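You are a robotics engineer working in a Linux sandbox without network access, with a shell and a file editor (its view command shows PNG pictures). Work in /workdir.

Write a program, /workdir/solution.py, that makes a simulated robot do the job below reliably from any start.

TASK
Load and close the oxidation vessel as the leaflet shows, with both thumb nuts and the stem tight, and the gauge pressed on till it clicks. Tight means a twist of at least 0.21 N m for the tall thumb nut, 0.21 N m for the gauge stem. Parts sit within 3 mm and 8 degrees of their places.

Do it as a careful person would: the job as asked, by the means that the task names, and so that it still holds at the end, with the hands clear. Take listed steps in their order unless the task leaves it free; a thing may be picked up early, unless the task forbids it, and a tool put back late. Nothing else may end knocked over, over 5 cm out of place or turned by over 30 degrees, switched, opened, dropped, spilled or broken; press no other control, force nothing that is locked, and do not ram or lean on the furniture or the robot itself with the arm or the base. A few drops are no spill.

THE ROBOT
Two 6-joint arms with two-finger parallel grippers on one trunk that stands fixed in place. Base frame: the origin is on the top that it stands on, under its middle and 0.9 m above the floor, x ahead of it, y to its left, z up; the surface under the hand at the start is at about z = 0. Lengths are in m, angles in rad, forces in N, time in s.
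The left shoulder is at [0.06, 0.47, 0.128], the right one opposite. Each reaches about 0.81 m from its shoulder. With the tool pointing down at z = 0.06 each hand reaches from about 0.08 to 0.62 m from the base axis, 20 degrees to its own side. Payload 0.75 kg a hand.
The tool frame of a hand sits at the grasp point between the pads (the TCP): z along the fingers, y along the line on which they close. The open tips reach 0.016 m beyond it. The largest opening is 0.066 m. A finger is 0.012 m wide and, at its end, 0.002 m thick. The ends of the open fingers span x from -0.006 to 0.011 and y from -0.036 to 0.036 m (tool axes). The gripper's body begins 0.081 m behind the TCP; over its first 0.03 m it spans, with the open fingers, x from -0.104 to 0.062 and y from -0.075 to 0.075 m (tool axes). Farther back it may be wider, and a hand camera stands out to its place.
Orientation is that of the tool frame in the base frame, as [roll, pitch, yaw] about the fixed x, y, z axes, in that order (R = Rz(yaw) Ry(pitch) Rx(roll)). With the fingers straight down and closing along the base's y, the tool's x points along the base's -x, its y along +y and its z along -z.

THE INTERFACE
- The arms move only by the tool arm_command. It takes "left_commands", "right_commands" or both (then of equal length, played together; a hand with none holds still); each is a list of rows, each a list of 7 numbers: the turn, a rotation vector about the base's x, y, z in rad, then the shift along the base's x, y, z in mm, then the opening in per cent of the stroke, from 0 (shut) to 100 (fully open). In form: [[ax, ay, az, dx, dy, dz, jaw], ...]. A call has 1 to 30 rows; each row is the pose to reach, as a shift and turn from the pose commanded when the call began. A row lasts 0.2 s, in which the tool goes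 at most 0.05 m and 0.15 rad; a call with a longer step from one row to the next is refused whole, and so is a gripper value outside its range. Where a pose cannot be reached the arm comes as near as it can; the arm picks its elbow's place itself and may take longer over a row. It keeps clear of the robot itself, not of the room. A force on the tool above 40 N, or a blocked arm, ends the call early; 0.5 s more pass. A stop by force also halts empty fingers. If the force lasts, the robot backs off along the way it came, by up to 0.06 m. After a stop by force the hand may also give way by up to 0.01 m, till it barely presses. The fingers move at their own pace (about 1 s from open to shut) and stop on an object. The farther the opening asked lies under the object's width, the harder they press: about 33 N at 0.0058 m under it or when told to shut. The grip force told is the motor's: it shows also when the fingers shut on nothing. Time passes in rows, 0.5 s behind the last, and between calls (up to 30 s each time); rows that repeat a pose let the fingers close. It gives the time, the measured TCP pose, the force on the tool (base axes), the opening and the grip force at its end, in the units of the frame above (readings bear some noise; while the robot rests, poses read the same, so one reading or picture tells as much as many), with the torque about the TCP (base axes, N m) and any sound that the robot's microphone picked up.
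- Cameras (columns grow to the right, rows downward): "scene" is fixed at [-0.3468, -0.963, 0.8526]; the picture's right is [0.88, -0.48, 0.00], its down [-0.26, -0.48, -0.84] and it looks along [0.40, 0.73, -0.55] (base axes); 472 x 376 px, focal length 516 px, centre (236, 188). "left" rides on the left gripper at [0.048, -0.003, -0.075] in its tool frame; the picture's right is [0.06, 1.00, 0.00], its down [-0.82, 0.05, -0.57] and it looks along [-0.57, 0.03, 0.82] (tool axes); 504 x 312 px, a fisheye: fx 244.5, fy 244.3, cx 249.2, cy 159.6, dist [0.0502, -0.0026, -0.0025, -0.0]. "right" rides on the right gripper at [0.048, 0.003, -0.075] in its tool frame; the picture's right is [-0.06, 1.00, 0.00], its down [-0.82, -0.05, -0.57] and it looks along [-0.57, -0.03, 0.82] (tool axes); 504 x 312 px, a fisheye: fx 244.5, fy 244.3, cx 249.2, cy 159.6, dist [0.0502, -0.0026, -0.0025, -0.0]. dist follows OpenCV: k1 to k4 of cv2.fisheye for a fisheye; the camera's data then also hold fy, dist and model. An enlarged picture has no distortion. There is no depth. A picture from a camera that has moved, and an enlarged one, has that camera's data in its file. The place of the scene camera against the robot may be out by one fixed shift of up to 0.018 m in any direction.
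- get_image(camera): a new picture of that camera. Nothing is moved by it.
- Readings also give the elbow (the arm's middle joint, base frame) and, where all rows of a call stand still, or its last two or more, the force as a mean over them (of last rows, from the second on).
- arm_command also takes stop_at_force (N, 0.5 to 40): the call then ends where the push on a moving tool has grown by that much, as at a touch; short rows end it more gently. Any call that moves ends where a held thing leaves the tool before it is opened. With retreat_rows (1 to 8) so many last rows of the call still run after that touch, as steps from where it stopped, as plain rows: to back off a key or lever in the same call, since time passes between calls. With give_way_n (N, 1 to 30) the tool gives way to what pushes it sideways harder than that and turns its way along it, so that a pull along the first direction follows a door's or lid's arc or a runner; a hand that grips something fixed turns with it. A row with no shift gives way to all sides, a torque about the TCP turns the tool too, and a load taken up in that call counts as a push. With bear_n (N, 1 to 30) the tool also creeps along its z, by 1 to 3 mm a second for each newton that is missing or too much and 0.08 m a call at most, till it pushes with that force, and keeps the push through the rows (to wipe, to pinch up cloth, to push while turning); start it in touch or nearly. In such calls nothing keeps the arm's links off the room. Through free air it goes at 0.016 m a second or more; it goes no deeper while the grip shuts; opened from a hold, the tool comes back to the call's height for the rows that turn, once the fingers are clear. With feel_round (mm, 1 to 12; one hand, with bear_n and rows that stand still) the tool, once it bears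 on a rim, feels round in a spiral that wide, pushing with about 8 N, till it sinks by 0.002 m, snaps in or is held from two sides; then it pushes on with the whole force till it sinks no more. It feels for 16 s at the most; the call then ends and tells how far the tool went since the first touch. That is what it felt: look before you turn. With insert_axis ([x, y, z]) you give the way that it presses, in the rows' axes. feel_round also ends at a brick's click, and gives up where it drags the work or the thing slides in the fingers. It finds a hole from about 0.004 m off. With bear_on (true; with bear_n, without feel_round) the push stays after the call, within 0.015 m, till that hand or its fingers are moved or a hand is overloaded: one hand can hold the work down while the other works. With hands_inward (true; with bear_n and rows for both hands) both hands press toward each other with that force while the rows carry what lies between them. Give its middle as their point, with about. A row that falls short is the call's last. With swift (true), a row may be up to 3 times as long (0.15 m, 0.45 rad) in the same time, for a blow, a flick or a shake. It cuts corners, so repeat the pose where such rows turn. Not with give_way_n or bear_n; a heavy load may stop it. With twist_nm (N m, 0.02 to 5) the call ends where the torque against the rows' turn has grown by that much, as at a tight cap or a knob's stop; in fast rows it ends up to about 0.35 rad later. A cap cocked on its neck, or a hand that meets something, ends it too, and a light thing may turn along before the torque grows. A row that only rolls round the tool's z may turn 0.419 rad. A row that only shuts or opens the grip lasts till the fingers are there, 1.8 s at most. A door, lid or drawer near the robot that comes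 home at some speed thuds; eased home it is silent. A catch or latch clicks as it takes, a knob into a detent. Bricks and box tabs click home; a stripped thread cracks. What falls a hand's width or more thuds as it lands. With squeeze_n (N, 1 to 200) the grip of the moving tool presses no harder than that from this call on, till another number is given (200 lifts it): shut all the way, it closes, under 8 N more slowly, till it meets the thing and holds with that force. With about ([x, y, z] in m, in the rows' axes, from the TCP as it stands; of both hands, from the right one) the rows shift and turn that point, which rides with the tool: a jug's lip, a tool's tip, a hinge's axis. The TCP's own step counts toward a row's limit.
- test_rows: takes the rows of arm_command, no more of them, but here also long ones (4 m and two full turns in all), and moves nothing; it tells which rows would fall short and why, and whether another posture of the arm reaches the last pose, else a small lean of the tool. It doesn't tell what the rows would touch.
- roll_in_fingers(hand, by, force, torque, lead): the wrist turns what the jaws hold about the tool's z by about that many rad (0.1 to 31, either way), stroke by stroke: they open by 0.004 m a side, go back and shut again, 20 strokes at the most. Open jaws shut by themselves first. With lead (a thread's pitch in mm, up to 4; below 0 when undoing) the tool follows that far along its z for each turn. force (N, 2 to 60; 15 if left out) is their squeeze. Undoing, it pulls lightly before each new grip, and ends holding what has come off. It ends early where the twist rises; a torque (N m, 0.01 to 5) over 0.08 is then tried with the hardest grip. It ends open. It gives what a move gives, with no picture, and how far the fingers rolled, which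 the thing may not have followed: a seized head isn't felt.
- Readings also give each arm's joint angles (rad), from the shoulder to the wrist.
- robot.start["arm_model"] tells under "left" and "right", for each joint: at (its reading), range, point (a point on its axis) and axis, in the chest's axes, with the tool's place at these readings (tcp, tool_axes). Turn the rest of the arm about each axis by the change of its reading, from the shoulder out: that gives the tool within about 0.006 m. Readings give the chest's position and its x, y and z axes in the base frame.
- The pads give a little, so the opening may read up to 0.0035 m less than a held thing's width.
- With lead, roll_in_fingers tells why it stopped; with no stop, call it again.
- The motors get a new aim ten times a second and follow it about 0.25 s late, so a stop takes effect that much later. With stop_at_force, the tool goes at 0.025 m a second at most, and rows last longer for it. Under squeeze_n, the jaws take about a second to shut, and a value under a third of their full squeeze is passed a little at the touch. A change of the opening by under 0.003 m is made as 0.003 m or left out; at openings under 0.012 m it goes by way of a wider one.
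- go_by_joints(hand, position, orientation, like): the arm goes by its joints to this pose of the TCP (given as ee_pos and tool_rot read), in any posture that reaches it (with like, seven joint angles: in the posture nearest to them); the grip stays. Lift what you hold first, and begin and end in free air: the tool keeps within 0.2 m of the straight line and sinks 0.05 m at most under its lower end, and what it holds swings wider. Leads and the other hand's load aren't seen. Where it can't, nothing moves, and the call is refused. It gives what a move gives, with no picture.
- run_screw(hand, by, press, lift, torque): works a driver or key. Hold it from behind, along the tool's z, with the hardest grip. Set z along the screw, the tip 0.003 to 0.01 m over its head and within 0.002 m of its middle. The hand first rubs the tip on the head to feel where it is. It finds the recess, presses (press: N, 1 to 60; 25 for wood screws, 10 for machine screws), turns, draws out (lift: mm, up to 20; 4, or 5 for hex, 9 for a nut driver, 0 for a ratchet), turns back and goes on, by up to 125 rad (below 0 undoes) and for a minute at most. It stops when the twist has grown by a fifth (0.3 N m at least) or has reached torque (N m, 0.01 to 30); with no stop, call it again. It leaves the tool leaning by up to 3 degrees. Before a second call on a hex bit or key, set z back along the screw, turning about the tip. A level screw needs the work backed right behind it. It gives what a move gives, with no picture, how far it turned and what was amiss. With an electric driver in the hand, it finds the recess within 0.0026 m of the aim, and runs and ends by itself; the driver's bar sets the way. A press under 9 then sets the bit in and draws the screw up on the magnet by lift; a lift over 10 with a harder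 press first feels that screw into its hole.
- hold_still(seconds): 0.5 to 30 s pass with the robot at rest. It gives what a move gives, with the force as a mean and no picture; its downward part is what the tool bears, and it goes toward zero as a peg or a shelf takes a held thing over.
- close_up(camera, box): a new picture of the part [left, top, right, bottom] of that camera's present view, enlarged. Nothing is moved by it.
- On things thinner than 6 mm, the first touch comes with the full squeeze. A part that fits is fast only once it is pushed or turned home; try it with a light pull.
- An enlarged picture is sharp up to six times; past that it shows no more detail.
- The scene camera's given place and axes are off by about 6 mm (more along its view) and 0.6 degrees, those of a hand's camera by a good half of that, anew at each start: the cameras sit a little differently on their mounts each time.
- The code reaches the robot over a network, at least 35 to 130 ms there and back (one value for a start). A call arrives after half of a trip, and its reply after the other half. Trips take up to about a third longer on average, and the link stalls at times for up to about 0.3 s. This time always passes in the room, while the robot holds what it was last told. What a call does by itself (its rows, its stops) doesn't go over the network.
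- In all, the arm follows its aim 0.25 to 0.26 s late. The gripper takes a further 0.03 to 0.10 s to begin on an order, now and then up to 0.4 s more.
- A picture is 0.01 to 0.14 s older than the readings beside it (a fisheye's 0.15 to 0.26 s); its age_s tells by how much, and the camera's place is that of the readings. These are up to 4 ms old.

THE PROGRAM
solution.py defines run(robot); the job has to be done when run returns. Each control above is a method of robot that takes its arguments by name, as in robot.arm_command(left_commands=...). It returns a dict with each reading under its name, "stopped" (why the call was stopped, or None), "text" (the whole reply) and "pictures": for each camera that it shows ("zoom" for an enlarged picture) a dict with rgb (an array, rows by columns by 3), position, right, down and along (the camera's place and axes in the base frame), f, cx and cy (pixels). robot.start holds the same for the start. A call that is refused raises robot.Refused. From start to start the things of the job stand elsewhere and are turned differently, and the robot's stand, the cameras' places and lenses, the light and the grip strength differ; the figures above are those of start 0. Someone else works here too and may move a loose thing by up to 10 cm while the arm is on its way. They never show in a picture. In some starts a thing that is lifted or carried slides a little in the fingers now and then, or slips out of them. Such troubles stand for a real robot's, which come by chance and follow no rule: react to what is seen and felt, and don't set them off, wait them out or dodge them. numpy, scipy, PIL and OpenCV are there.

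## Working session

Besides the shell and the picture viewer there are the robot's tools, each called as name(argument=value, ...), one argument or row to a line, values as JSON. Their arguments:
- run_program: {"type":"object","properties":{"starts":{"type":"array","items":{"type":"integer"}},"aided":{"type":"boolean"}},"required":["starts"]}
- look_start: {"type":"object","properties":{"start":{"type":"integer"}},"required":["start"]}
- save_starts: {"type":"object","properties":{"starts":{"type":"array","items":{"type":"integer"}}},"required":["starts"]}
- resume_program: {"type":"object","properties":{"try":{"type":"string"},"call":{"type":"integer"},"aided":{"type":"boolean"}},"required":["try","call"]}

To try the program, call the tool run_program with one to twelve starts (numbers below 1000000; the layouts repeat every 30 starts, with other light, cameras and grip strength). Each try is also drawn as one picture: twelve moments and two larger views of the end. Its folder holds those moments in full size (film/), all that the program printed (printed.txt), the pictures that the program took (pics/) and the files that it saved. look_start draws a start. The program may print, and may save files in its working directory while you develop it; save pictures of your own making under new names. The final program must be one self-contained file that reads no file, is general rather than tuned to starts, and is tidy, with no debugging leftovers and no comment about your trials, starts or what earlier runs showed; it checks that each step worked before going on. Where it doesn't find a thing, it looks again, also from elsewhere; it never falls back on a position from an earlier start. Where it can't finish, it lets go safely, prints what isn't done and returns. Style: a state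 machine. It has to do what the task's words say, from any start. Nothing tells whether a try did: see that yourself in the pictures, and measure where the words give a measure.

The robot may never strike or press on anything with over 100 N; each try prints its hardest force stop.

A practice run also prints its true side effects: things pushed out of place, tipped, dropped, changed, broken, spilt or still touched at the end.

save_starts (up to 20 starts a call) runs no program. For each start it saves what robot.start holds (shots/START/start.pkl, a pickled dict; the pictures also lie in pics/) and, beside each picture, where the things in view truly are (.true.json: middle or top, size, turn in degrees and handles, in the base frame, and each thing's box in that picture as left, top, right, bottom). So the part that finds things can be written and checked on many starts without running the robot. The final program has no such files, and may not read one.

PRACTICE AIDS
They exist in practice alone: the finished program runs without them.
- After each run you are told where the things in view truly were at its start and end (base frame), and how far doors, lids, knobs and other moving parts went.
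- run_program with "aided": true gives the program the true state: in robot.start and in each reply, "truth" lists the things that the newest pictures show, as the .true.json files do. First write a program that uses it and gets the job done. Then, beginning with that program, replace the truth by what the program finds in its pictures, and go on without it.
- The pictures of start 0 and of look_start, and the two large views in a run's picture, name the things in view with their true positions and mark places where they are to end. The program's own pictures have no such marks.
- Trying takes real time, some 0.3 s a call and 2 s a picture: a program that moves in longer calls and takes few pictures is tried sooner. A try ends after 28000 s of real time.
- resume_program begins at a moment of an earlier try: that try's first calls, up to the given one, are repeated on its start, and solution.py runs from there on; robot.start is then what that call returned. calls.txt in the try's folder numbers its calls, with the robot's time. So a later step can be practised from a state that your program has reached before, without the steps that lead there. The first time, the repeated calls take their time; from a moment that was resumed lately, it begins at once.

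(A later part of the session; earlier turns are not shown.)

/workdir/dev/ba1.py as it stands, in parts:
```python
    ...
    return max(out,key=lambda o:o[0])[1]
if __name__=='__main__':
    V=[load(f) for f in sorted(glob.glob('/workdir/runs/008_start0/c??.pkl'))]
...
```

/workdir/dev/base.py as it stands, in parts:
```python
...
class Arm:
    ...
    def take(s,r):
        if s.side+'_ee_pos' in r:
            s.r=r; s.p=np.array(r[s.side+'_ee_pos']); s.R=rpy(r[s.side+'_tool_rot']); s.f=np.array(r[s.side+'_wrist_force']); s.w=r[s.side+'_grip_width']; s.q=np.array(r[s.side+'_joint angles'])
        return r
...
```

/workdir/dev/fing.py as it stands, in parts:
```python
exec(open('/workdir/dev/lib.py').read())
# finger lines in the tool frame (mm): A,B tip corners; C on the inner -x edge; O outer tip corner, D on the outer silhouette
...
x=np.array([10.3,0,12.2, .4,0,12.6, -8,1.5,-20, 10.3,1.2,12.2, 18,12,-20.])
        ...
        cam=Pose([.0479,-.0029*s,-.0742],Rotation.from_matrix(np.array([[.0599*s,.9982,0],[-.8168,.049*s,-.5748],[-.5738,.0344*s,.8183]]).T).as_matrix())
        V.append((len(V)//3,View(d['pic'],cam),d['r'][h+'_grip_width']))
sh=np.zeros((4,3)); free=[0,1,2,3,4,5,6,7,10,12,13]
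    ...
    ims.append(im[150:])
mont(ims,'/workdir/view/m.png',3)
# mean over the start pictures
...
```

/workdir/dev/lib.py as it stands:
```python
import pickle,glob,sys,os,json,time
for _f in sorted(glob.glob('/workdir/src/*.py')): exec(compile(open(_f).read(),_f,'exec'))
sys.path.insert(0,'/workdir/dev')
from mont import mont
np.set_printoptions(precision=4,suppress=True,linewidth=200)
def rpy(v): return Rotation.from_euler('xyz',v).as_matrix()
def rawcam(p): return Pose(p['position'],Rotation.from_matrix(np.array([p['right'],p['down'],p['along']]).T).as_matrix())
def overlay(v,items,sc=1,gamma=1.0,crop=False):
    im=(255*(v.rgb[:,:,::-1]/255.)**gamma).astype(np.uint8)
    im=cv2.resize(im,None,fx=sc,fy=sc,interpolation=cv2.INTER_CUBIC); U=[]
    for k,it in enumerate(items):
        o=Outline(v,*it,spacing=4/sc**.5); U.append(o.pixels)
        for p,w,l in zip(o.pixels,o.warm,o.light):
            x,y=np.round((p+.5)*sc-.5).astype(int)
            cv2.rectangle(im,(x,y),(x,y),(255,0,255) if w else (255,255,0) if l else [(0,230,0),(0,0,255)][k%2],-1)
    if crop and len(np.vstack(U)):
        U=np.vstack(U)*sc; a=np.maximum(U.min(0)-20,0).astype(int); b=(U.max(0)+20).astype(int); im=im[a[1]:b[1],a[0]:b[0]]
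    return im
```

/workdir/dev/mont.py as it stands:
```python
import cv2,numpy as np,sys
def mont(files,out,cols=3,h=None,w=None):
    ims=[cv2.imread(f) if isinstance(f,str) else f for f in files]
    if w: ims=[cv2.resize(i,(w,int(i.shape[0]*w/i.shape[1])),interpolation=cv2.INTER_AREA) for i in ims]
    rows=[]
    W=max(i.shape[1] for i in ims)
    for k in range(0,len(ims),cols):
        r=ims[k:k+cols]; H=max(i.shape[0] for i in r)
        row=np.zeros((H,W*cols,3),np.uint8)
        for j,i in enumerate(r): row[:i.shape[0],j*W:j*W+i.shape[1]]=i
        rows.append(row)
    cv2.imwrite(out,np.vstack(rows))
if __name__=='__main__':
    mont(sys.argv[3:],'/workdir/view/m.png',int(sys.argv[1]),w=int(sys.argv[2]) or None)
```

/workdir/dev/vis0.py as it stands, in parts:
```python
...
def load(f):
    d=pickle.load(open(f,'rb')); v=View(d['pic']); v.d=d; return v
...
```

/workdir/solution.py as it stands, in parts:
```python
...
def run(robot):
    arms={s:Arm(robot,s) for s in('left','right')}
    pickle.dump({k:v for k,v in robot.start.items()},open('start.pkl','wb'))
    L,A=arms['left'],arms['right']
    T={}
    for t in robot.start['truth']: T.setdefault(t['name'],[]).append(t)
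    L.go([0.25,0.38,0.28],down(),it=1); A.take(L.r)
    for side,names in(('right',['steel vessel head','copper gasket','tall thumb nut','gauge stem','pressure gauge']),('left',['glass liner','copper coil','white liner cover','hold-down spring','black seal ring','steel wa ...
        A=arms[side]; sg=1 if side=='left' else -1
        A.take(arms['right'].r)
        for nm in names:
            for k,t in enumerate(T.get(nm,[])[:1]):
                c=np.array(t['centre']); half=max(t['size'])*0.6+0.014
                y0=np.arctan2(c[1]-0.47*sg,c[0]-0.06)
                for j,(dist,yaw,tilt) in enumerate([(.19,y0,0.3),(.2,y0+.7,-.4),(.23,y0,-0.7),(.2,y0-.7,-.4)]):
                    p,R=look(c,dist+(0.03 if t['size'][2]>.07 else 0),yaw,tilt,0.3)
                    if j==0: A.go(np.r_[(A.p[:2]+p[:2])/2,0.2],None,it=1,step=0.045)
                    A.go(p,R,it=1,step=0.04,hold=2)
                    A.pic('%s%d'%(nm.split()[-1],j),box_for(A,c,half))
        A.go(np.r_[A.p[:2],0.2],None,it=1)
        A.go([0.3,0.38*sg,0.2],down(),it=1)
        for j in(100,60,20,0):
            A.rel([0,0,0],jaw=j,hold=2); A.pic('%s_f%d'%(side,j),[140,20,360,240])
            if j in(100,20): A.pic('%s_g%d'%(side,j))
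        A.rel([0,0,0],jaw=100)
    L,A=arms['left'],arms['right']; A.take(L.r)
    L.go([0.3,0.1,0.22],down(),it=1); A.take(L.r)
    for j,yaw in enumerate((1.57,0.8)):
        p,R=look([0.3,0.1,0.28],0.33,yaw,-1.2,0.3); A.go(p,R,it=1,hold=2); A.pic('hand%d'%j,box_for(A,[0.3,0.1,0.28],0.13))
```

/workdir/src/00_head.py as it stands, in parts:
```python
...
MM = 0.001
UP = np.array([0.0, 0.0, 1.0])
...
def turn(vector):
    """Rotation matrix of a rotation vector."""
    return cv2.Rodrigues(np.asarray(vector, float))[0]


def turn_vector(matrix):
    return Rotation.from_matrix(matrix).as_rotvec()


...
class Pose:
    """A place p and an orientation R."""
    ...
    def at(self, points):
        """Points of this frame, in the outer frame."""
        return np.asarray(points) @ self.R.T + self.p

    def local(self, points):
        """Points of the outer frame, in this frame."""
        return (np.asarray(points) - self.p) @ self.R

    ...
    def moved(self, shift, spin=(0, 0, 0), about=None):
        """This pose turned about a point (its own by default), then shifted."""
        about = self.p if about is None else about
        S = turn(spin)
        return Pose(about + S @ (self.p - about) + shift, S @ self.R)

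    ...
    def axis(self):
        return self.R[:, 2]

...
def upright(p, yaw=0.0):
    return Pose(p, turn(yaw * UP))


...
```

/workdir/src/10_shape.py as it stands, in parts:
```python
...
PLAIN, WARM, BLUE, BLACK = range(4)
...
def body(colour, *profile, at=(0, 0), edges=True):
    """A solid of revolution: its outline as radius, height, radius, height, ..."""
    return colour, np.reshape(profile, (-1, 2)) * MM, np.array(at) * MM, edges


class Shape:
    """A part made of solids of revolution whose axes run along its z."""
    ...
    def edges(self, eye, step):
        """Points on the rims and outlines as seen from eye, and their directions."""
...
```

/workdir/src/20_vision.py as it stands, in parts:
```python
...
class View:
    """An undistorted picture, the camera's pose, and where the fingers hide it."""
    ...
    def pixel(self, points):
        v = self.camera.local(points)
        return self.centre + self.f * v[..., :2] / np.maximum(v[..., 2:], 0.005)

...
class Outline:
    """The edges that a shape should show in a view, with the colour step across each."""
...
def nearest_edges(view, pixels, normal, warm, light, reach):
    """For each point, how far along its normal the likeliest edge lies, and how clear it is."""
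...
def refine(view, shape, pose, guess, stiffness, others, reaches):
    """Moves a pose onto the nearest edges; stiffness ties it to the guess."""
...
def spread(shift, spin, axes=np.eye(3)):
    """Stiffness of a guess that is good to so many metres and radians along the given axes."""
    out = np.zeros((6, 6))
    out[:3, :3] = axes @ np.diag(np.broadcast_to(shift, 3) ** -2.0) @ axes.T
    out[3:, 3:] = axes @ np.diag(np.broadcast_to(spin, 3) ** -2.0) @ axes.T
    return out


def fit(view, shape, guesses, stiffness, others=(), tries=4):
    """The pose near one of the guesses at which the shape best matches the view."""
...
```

```bash
cd /workdir
cat > dev/dims.py <<'EOF'
exec(open('/workdir/dev/lib.py').read())
from scipy.spatial import cKDTree
FIN=np.array([[8.6,0,15.5],[-1.1,0,15.5],[-23,6,-45],[8.6,2.1,15.5],[21,27.6,-45],[-23,27.6,-45],[21,6,-45]])*MM
def loadv(f):
    d=pickle.load(open(f,'rb')); h=d['side']; r=d['r']; tool=Pose(r[h+'_ee_pos'],rpy(r[h+'_tool_rot'])); g=r[h+'_grip_width']
    v=View(d['pic'],rawcam(d['pic']),[tool.at((FIN+[0,g/2-.002,0])*[1,s,1]) for s in(1,-1)]); v.d=d; return v
def tpose(t,shape,yaw_only=False):
    if t['tilt']==0: return upright([*t['centre'][:2],t['foot_top_z'][0]],np.radians(t['yaw']))
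def calib(name,build,D,fixed,data,loose=(.006,.04),it=14):
    sh=build(**D); F=[]
    for v,gs in data:
        f=fit(v,sh,gs,spread(*loose),tries=6); g=min(gs,key=lambda g:np.linalg.norm(turn_vector(g.R@f.pose.R.T))); F.append([v,g,f])
    free=[k for k in D if k not in fixed]; S=spread(*loose)
    for i in range(it):
        W=6 if i<3 else 4 if i<7 else 2.5
        sh=build(**D); H=np.eye(len(free))*2; b=0; pert=[build(**{**D,k:D[k]+.01}) for k in free]
        for e in F:
            v,g,f=e; f=e[2]=refine(v,sh,f.pose,g,S,(),(W,W))
            if f.quality<.12: continue
            o=Outline(v,sh,f.pose); off,c=nearest_edges(v,o.pixels,o.normal,o.warm,o.light,W)
            eye=f.pose.local(v.camera.p); st=4*np.linalg.norm(f.pose.at(sh.middle)-v.camera.p)/v.f
            dn=lambda P:((v.pixel(P)-o.pixels)*o.normal).sum(1)
            K=[]
            for s2 in pert:
                L=s2.edges(eye,st)[0]; d,j=cKDTree(L).query(o.local); K.append(dn(f.pose.at(L[j]))/.01*(d<3e-5))
            mid=f.pose.at(sh.middle)
            J=np.array([dn(f.pose.moved(x[:3],x[3:],mid).at(o.local))/1e-5 for x in np.eye(6)*1e-5]).T; K=np.array(K).T
            w=.15*c*o.weight/(1+(off/(W/4))**2); A=np.linalg.inv(J.T@(J*w[:,None])+S); JK=J.T@(K*w[:,None])
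            H+=K.T@(K*w[:,None])-JK.T@A@JK; b=b+K.T@(w*off)
        d=np.linalg.solve(H,b); D={**D,**{k:D[k]+np.clip(x,-.6,.6) for k,x in zip(free,d)}}
    print(name,{k:round(float(x),2) for k,x in D.items()},'\n   q',[round(e[2].quality,2) for e in F])
    return build(**D),F
def data_for(nm,key,shape):
    out=[]
    for st in(7,3):
        T=[t for t in pickle.load(open(f'/workdir/runs/009_start{st}/start.pkl','rb'))['truth'] if t['name']==nm][0]
        for j in range(4):
            v=loadv(f'/workdir/runs/009_start{st}/{key}{j}.pkl')
            if T['tilt']==0: gs=[tpose(T,shape)]
            else:
                gs=[]
                for a in np.arange(0,6.28,.26):
                    R=turn(a*UP)@turn([0,np.radians(T['tilt']),0]); gs.append(Pose(T['centre']-R@shape.middle,R))
            out.append((v,gs))
    return out
P={}
P['head']=('steel vessel head',lambda R,zd,c,Rf,zf,Rn,zn,ys,Rb,zb,Rh:Shape(body(PLAIN,0,0,Rf,0,Rf,zf,R,zf,R,zd-c,R-c,zd,Rn,zd,Rn,zn-.7,Rn-.7,zn,0,zn),*[body(PLAIN,Rh,0,Rb,0,Rb,zb,Rh,zb,Rh,0,at=(s*ys,0)) for s in(1,-1)],*[body(PLAIN,0,0,r,0,r,zb-.5,0,zb-.5,at=(s*x,0),edges=False) for s in(1,-1) for x,r in((30,15),(45,11))]),dict(R=28,zd=38,c=1.5,Rf=31,zf=7,Rn=4,zn=50,ys=62,Rb=12,zb=8,Rh=4.7),['ys'])
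P['gasket']=('copper gasket',lambda R,r,h:Shape(body(WARM,r,0,R,0,R,h,r,h,r,0)),dict(R=12,r=5.4,h=2),['R'])
P['washer']=('steel washer',lambda R,r,h:Shape(body(PLAIN,r,0,R,0,R,h,r,h,r,0)),dict(R=10,r=4.7,h=2),['R'])
P['ring']=('black seal ring',lambda R,r,h:Shape(body(BLACK,r,0,R,0,R,h,r,h,r,0)),dict(R=29.5,r=24.5,h=4),['R'])
P['nut']=('tall thumb nut',lambda r,rc,zc,Rs,z1,Rk,c,H:Shape(body(WARM,r,20,r,zc,rc,0,Rs,0,Rs,z1),body(BLACK,Rs,z1,Rk,z1,Rk,H-c,Rk-c,H,0,H)),dict(r=4.3,rc=5.6,zc=1.3,Rs=8,z1=26,Rk=13.7,c=1.2,H=40),['H'])
P['stem']=('gauge stem',lambda Rk,z1,Rt,z2,Rs,H,rc,r,zc:Shape(body(PLAIN,0,0,Rk,0,Rk,z1,Rt,z1,Rt,z2),body(WARM,Rt,z2,Rs,z2,Rs,H,rc,H,r,H-zc,r,H-12)),dict(Rk=13.7,z1=16,Rt=6,z2=44,Rs=10,H=61,rc=6.2,r=4.3,zc=2),['H'])
P['gauge']=('pressure gauge',lambda Rp,z1,R,z2,Rd,H,Rc:Shape(body(WARM,0,0,Rp,0,Rp,z1),body(PLAIN,0,z1,R,z1,R,z2,Rd,H,0,H),body(BLACK,Rc,H,Rc,H+.5,0,H+.5)),dict(Rp=4,z1=17,R=26,z2=37,Rd=24,H=38.5,Rc=2),['R','H'])
P['cover']=('white liner cover',lambda z0,R,z1,c,Rk,H,ck:Shape(body(PLAIN,0,0,20,0,20,z0,edges=False),body(PLAIN,0,z0,R,z0,R,z1-c,R-c,z1,Rk,z1,Rk,H-ck,Rk-ck,H,0,H)),dict(z0=3,R=23,z1=9,c=.7,Rk=7.5,H=17,ck=1),['R','H'])
P['liner']=('glass liner',lambda R,z0,z1:Shape(body(BLUE,R,z0,R,z1)),dict(R=23.1,z0=70,z1=75),['R','z1'])
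P['coil']=('copper coil',lambda R,r,H:Shape(body(WARM,r,1,R,1,R,H,r,H,r,1)),dict(R=18.8,r=16,H=72),['R'])
P['spring']=('hold-down spring',lambda R,r,H:Shape(body(PLAIN,r,1,R,1,R,H,r,H,r,1)),dict(R=11.2,r=9.3,H=15),['R'])
if __name__=='__main__':
    ims=[]
    for key in sys.argv[1:] or P:
        nm,build,D,fixed=P[key]
        sh,F=calib(key,build,D,fixed,data_for(nm,key,build(**D)),loose=(.008,.04) if key not in('nut','stem') else (.008,.1))
        for k in(0,2): 
            im=overlay(F[k][0],[(sh,F[k][2].pose)],1.5,crop=True); s=330/max(im.shape[:2]); ims.append(cv2.resize(im,None,fx=s,fy=s,interpolation=cv2.INTER_AREA))
    mont(ims,'/workdir/view/m.png',6)
EOF
time python3 dev/dims.py
```

```text
head {'R': 28.05, 'zd': 39.66, 'c': 2.01, 'Rf': 30.93, 'zf': 7.99, 'Rn': 4.7, 'zn': 50.97, 'ys': 62.0, 'Rb': 11.97, 'zb': 7.3, 'Rh': 4.72} 
   q [np.float64(0.65), np.float64(0.67), np.float64(0.64), np.float64(0.6), np.float64(0.73), np.float64(0.68), np.float64(0.6), np.float64(0.57)]
gasket {'R': 12.0, 'r': 5.41, 'h': 1.42} 
   q [np.float64(0.9), np.float64(0.76), np.float64(0.78), np.float64(0.83), np.float64(0.93), np.float64(0.83), np.float64(0.85), np.float64(0.85)]
washer {'R': 10.0, 'r': 4.89, 'h': 1.74} 
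   q [np.float64(0.94), np.float64(0.7), np.float64(0.65), np.float64(0.75), np.float64(0.93), np.float64(0.67), np.float64(0.71), np.float64(0.69)]
ring {'R': 29.5, 'r': 23.77, 'h': 2.11} 
   q [np.float64(0.86), np.float64(0.87), np.float64(0.83), np.float64(0.82), np.float64(0.85), np.float64(0.84), np.float64(0.65), np.float64(0.82)]
nut {'r': 4.21, 'rc': 5.37, 'zc': 1.04, 'Rs': 7.77, 'z1': 26.24, 'Rk': 13.88, 'c': 1.39, 'H': 40.0} 
   q [np.float64(0.83), np.float64(0.55), np.float64(0.67), np.float64(0.68), np.float64(0.75), np.float64(0.61), np.float64(0.4), np.float64(0.62)]
stem {'Rk': 13.8, 'z1': 15.95, 'Rt': 6.06, 'z2': 44.05, 'Rs': 9.25, 'H': 61.0, 'rc': 5.54, 'r': 4.12, 'zc': 1.22} 
   q [np.float64(0.61), np.float64(0.75), np.float64(0.72), np.float64(0.1), np.float64(0.74), np.float64(0.74), np.float64(0.71), np.float64(0.71)]
gauge {'Rp': 3.59, 'z1': 17.33, 'R': 26.0, 'z2': 36.77, 'Rd': 23.79, 'H': 38.5, 'Rc': 1.85} 
   q [np.float64(0.51), np.float64(0.58), np.float64(0.36), np.float64(0.46), np.float64(0.59), np.float64(0.49), np.float64(0.55), np.float64(0.52)]
cover {'z0': 3.23, 'R': 23.0, 'z1': 9.01, 'c': 1.01, 'Rk': 7.48, 'H': 17.0, 'ck': 1.51} 
   q [np.float64(0.8), np.float64(0.72), np.float64(0.69), np.float64(0.7), np.float64(0.77), np.float64(0.69), np.float64(0.64), np.float64(0.72)]
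liner {'R': 23.1, 'z0': 69.33, 'z1': 75.0} 
   q [np.float64(0.51), np.float64(0.75), np.float64(0.79), np.float64(0.69), np.float64(0.46), np.float64(0.7), np.float64(0.74), np.float64(0.63)]
coil {'R': 18.8, 'r': 16.28, 'H': 71.97} 
   q [np.float64(0.46), np.float64(0.68), np.float64(0.67), np.float64(0.7), np.float64(0.78), np.float64(0.7), np.float64(0.6), np.float64(0.62)]
spring {'R': 11.2, 'r': 9.23, 'H': 14.99} 
   q [np.float64(0.56), np.float64(0.65), np.float64(0.63), np.float64(0.51), np.float64(0.54), np.float64(0.56), np.float64(0.56), np.float64(0.56)]
real	0m29.531s
user	0m29.383s
sys	0m0.179s
```

View /workdir/view/m.png

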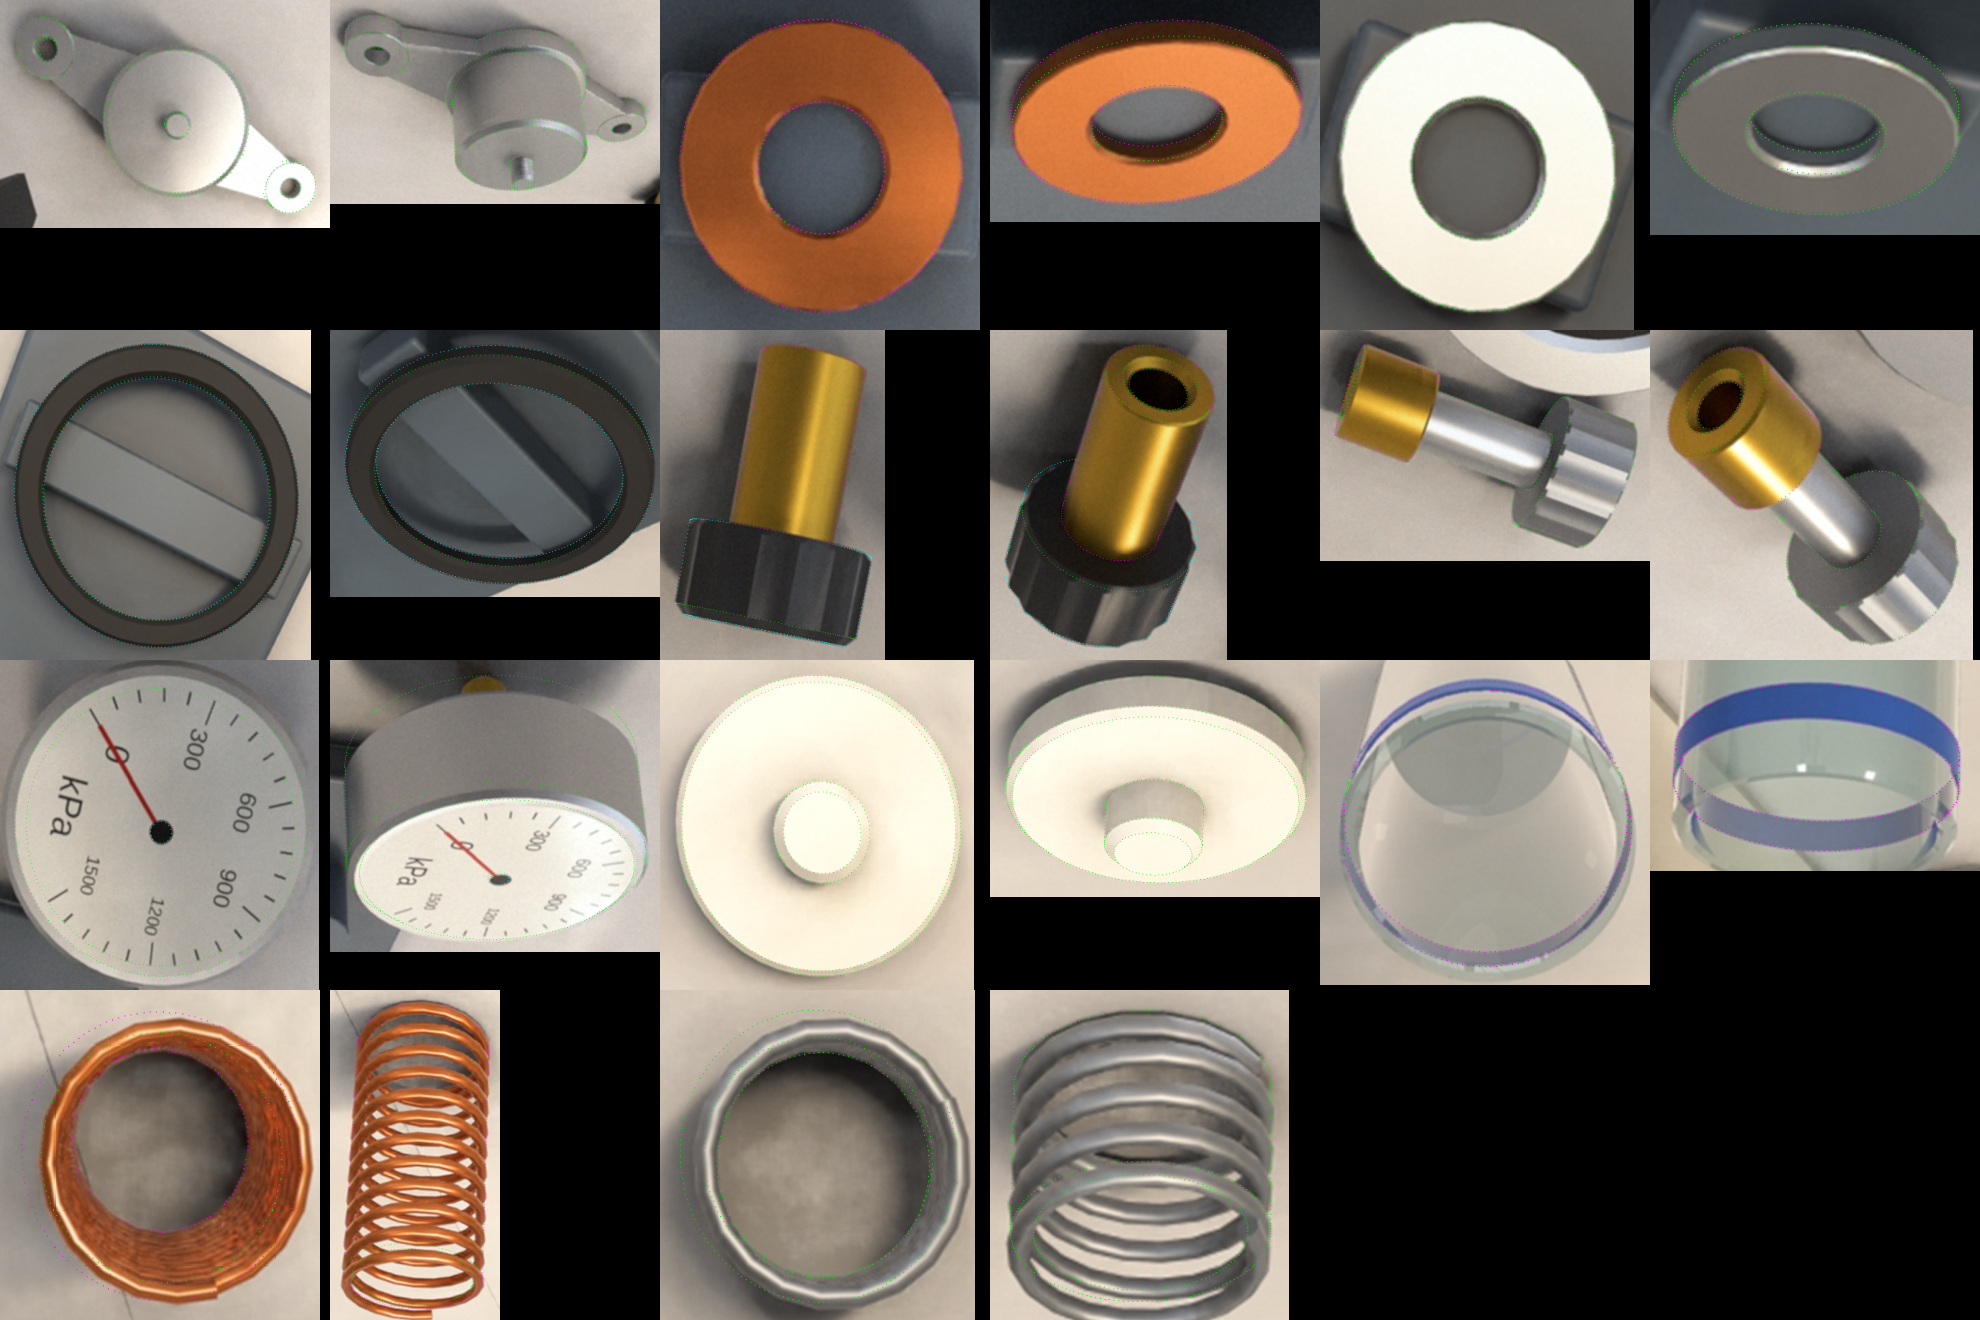

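```bash
cd /workdir
cat > dev/hand.py <<'EOF'
exec(open('/workdir/dev/lib.py').read())
ims=[]
for j in(0,1):
    d=pickle.load(open(f'/workdir/runs/009_start3/hand{j}.pkl','rb')); v=View(d['pic'],rawcam(d['pic'])); r=d['r']; T=Pose(r['left_ee_pos'],rpy(r['left_tool_rot']))
    im=cv2.resize((255*(v.rgb[:,:,::-1]/255.)**.5).astype(np.uint8),None,fx=1.5,fy=1.5,interpolation=cv2.INTER_CUBIC)
    for a in range(-120,81,20):
        for z in range(20,-221,-20):
            p=tuple(((v.pixel(T.at(np.array([a,0,z] if j==0 else [0,a,z])*MM))+.5)*1.5).astype(int).tolist())
            cv2.circle(im,p,3 if a%100==0 and z%100==0 else 1,(0,0,255) if a==0 else (0,255,0),-1)
    ims.append(im)
mont(ims,'/workdir/view/m.png',2)
ims=[]
for i in(0,1,8,10):
    S=pickle.load(open(f'/workdir/shots/{i}/start.pkl','rb')); p=S['pictures']['scene']; v=View(p,rawcam(p)); im=p['rgb'][:,:,::-1].copy()
    for x in(0,-.05,-.1,-.15):
        for z in np.arange(0,.8,.05): cv2.circle(im,tuple(v.pixel(np.array([x,0,z])).astype(int).tolist()),1,(0,0,255) if x==0 else (0,255,0),-1)
    for a in np.arange(0,6.28,.3): cv2.circle(im,tuple(v.pixel(np.array([.05*np.cos(a),.05*np.sin(a),0])).astype(int).tolist()),1,(0,255,255),-1)
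    t=[t for t in json.load(open(f'/workdir/shots/{i}/pics/000_scene.true.json'))['things'] if t['name']=='leaflet'][0]; L=upright([*t['centre'][:2],0],np.radians(t['yaw']))
    for a in(-.21,.21):
        for b,z in((-.0965,0),(.0965,0),(0,.265)): cv2.circle(im,tuple(v.pixel(L.at([a,b,z])).astype(int).tolist()),2,(255,0,255),-1)
    ims.append(im)
mont(ims,'/workdir/view/m2.png',4)
EOF
python3 dev/hand.py
```

```text
(no output)
```

View /workdir/view/m.png

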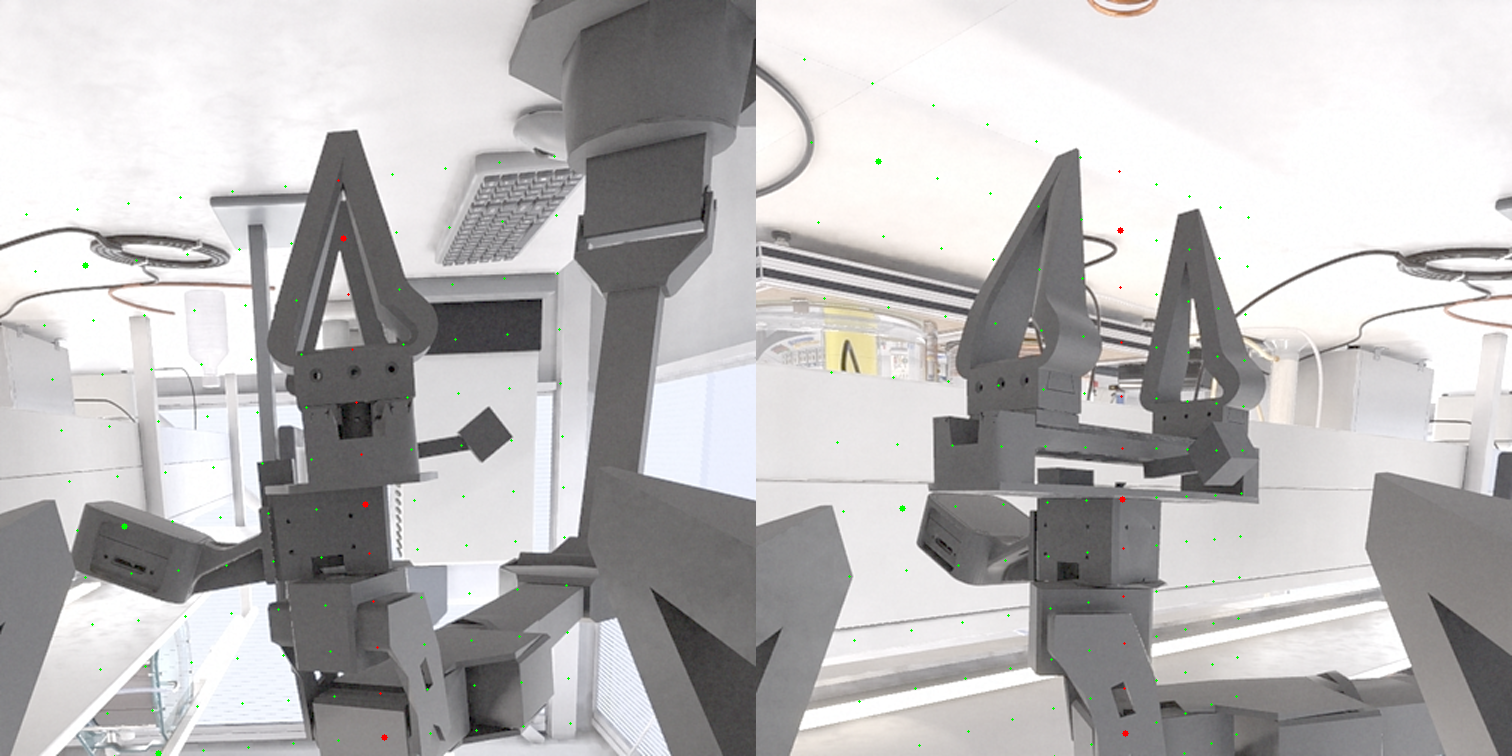

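View /workdir/view/m2.png

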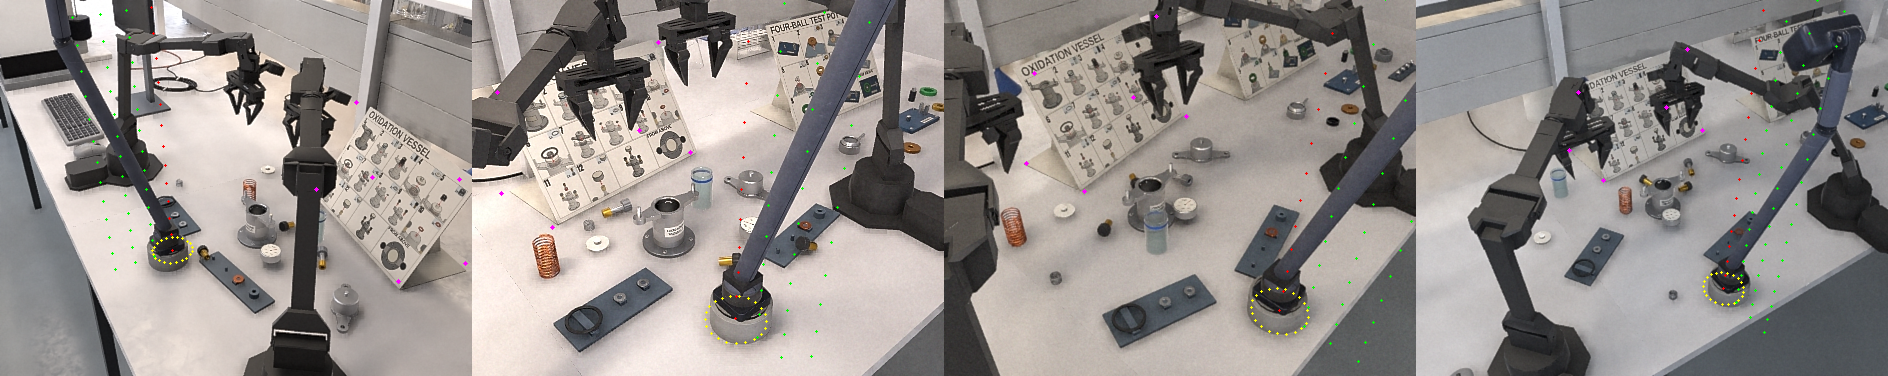

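```bash
cd /workdir; ls -la . src dev notes runs | head -120
```

```text
.:
total 48
drwxr-xr-x 10 agent agent 4096 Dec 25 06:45 .
drwxr-xr-x 22 root  root  4096 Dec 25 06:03 ..
drwxr-xr-x  2 agent agent 4096 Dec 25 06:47 dev
drwxr-xr-x  2 agent agent 4096 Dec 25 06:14 notes
drwxr-xr-x  2 agent agent 4096 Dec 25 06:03 pics
drwxr-xr-x 12 agent agent 4096 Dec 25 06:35 runs
drwxr-xr-x 32 agent agent 4096 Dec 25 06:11 shots
-rw-r--r--  1 agent agent 5593 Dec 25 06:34 solution.py
drwxr-xr-x  2 agent agent 4096 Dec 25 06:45 src
drwxr-xr-x  3 agent agent 4096 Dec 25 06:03 start0
drwxr-xr-x  2 agent agent 4096 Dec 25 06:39 view

dev:
total 68
drwxr-xr-x  2 agent agent 4096 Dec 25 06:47 .
drwxr-xr-x 10 agent agent 4096 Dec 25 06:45 ..
-rw-r--r--  1 agent agent  875 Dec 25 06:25 a1.py
-rw-r--r--  1 agent agent 3999 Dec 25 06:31 ba1.py
-rw-r--r--  1 agent agent 1592 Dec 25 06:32 ba2.py
-rw-r--r--  1 agent agent 1941 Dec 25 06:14 base.py
-rw-r--r--  1 agent agent  763 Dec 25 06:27 base2.py
-rw-r--r--  1 agent agent 5042 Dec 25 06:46 dims.py
-rw-r--r--  1 agent agent 1593 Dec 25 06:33 em1.py
-rw-r--r--  1 agent agent 3293 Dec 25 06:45 fing.py
-rw-r--r--  1 agent agent 1552 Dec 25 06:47 hand.py
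-rw-r--r--  1 agent agent 1110 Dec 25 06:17 kin.py
-rw-r--r--  1 agent agent 1096 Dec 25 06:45 lib.py
-rw-r--r--  1 agent agent  670 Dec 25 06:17 mont.py
-rw-r--r--  1 agent agent 1308 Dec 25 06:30 vis0.py
-rw-r--r--  1 agent agent 3547 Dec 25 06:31 vis1.py

notes:
total 12
drwxr-xr-x  2 agent agent 4096 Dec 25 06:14 .
drwxr-xr-x 10 agent agent 4096 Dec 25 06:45 ..

runs:
total 48
drwxr-xr-x 12 agent agent 4096 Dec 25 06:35 .
drwxr-xr-x 10 agent agent 4096 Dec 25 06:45 ..
drwxr-xr-x  4 agent agent 4096 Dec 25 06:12 003_start0
drwxr-xr-x  4 agent agent 4096 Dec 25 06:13 004_start0
drwxr-xr-x  4 agent agent 4096 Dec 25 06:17 005_start0
drwxr-xr-x  4 agent agent 4096 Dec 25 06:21 006_start0
drwxr-xr-x  4 agent agent 4096 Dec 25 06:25 007_start0
drwxr-xr-x  4 agent agent 4096 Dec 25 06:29 008_start0
drwxr-xr-x  4 agent agent 4096 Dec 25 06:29 008_start1
drwxr-xr-x  4 agent agent 4096 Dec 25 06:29 008_start7
drwxr-xr-x  4 agent agent 4096 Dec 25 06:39 009_start3
drwxr-xr-x  4 agent agent 4096 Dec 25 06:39 009_start7

src:
total 28
drwxr-xr-x  2 agent agent  4096 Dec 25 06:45 .
drwxr-xr-x 10 agent agent  4096 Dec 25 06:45 ..
-rw-r--r--  1 agent agent  2774 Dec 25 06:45 00_head.py
-rw-r--r--  1 agent agent  3427 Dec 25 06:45 10_shape.py
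-rw-r--r--  1 agent agent 10184 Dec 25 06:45 20_vision.py
```

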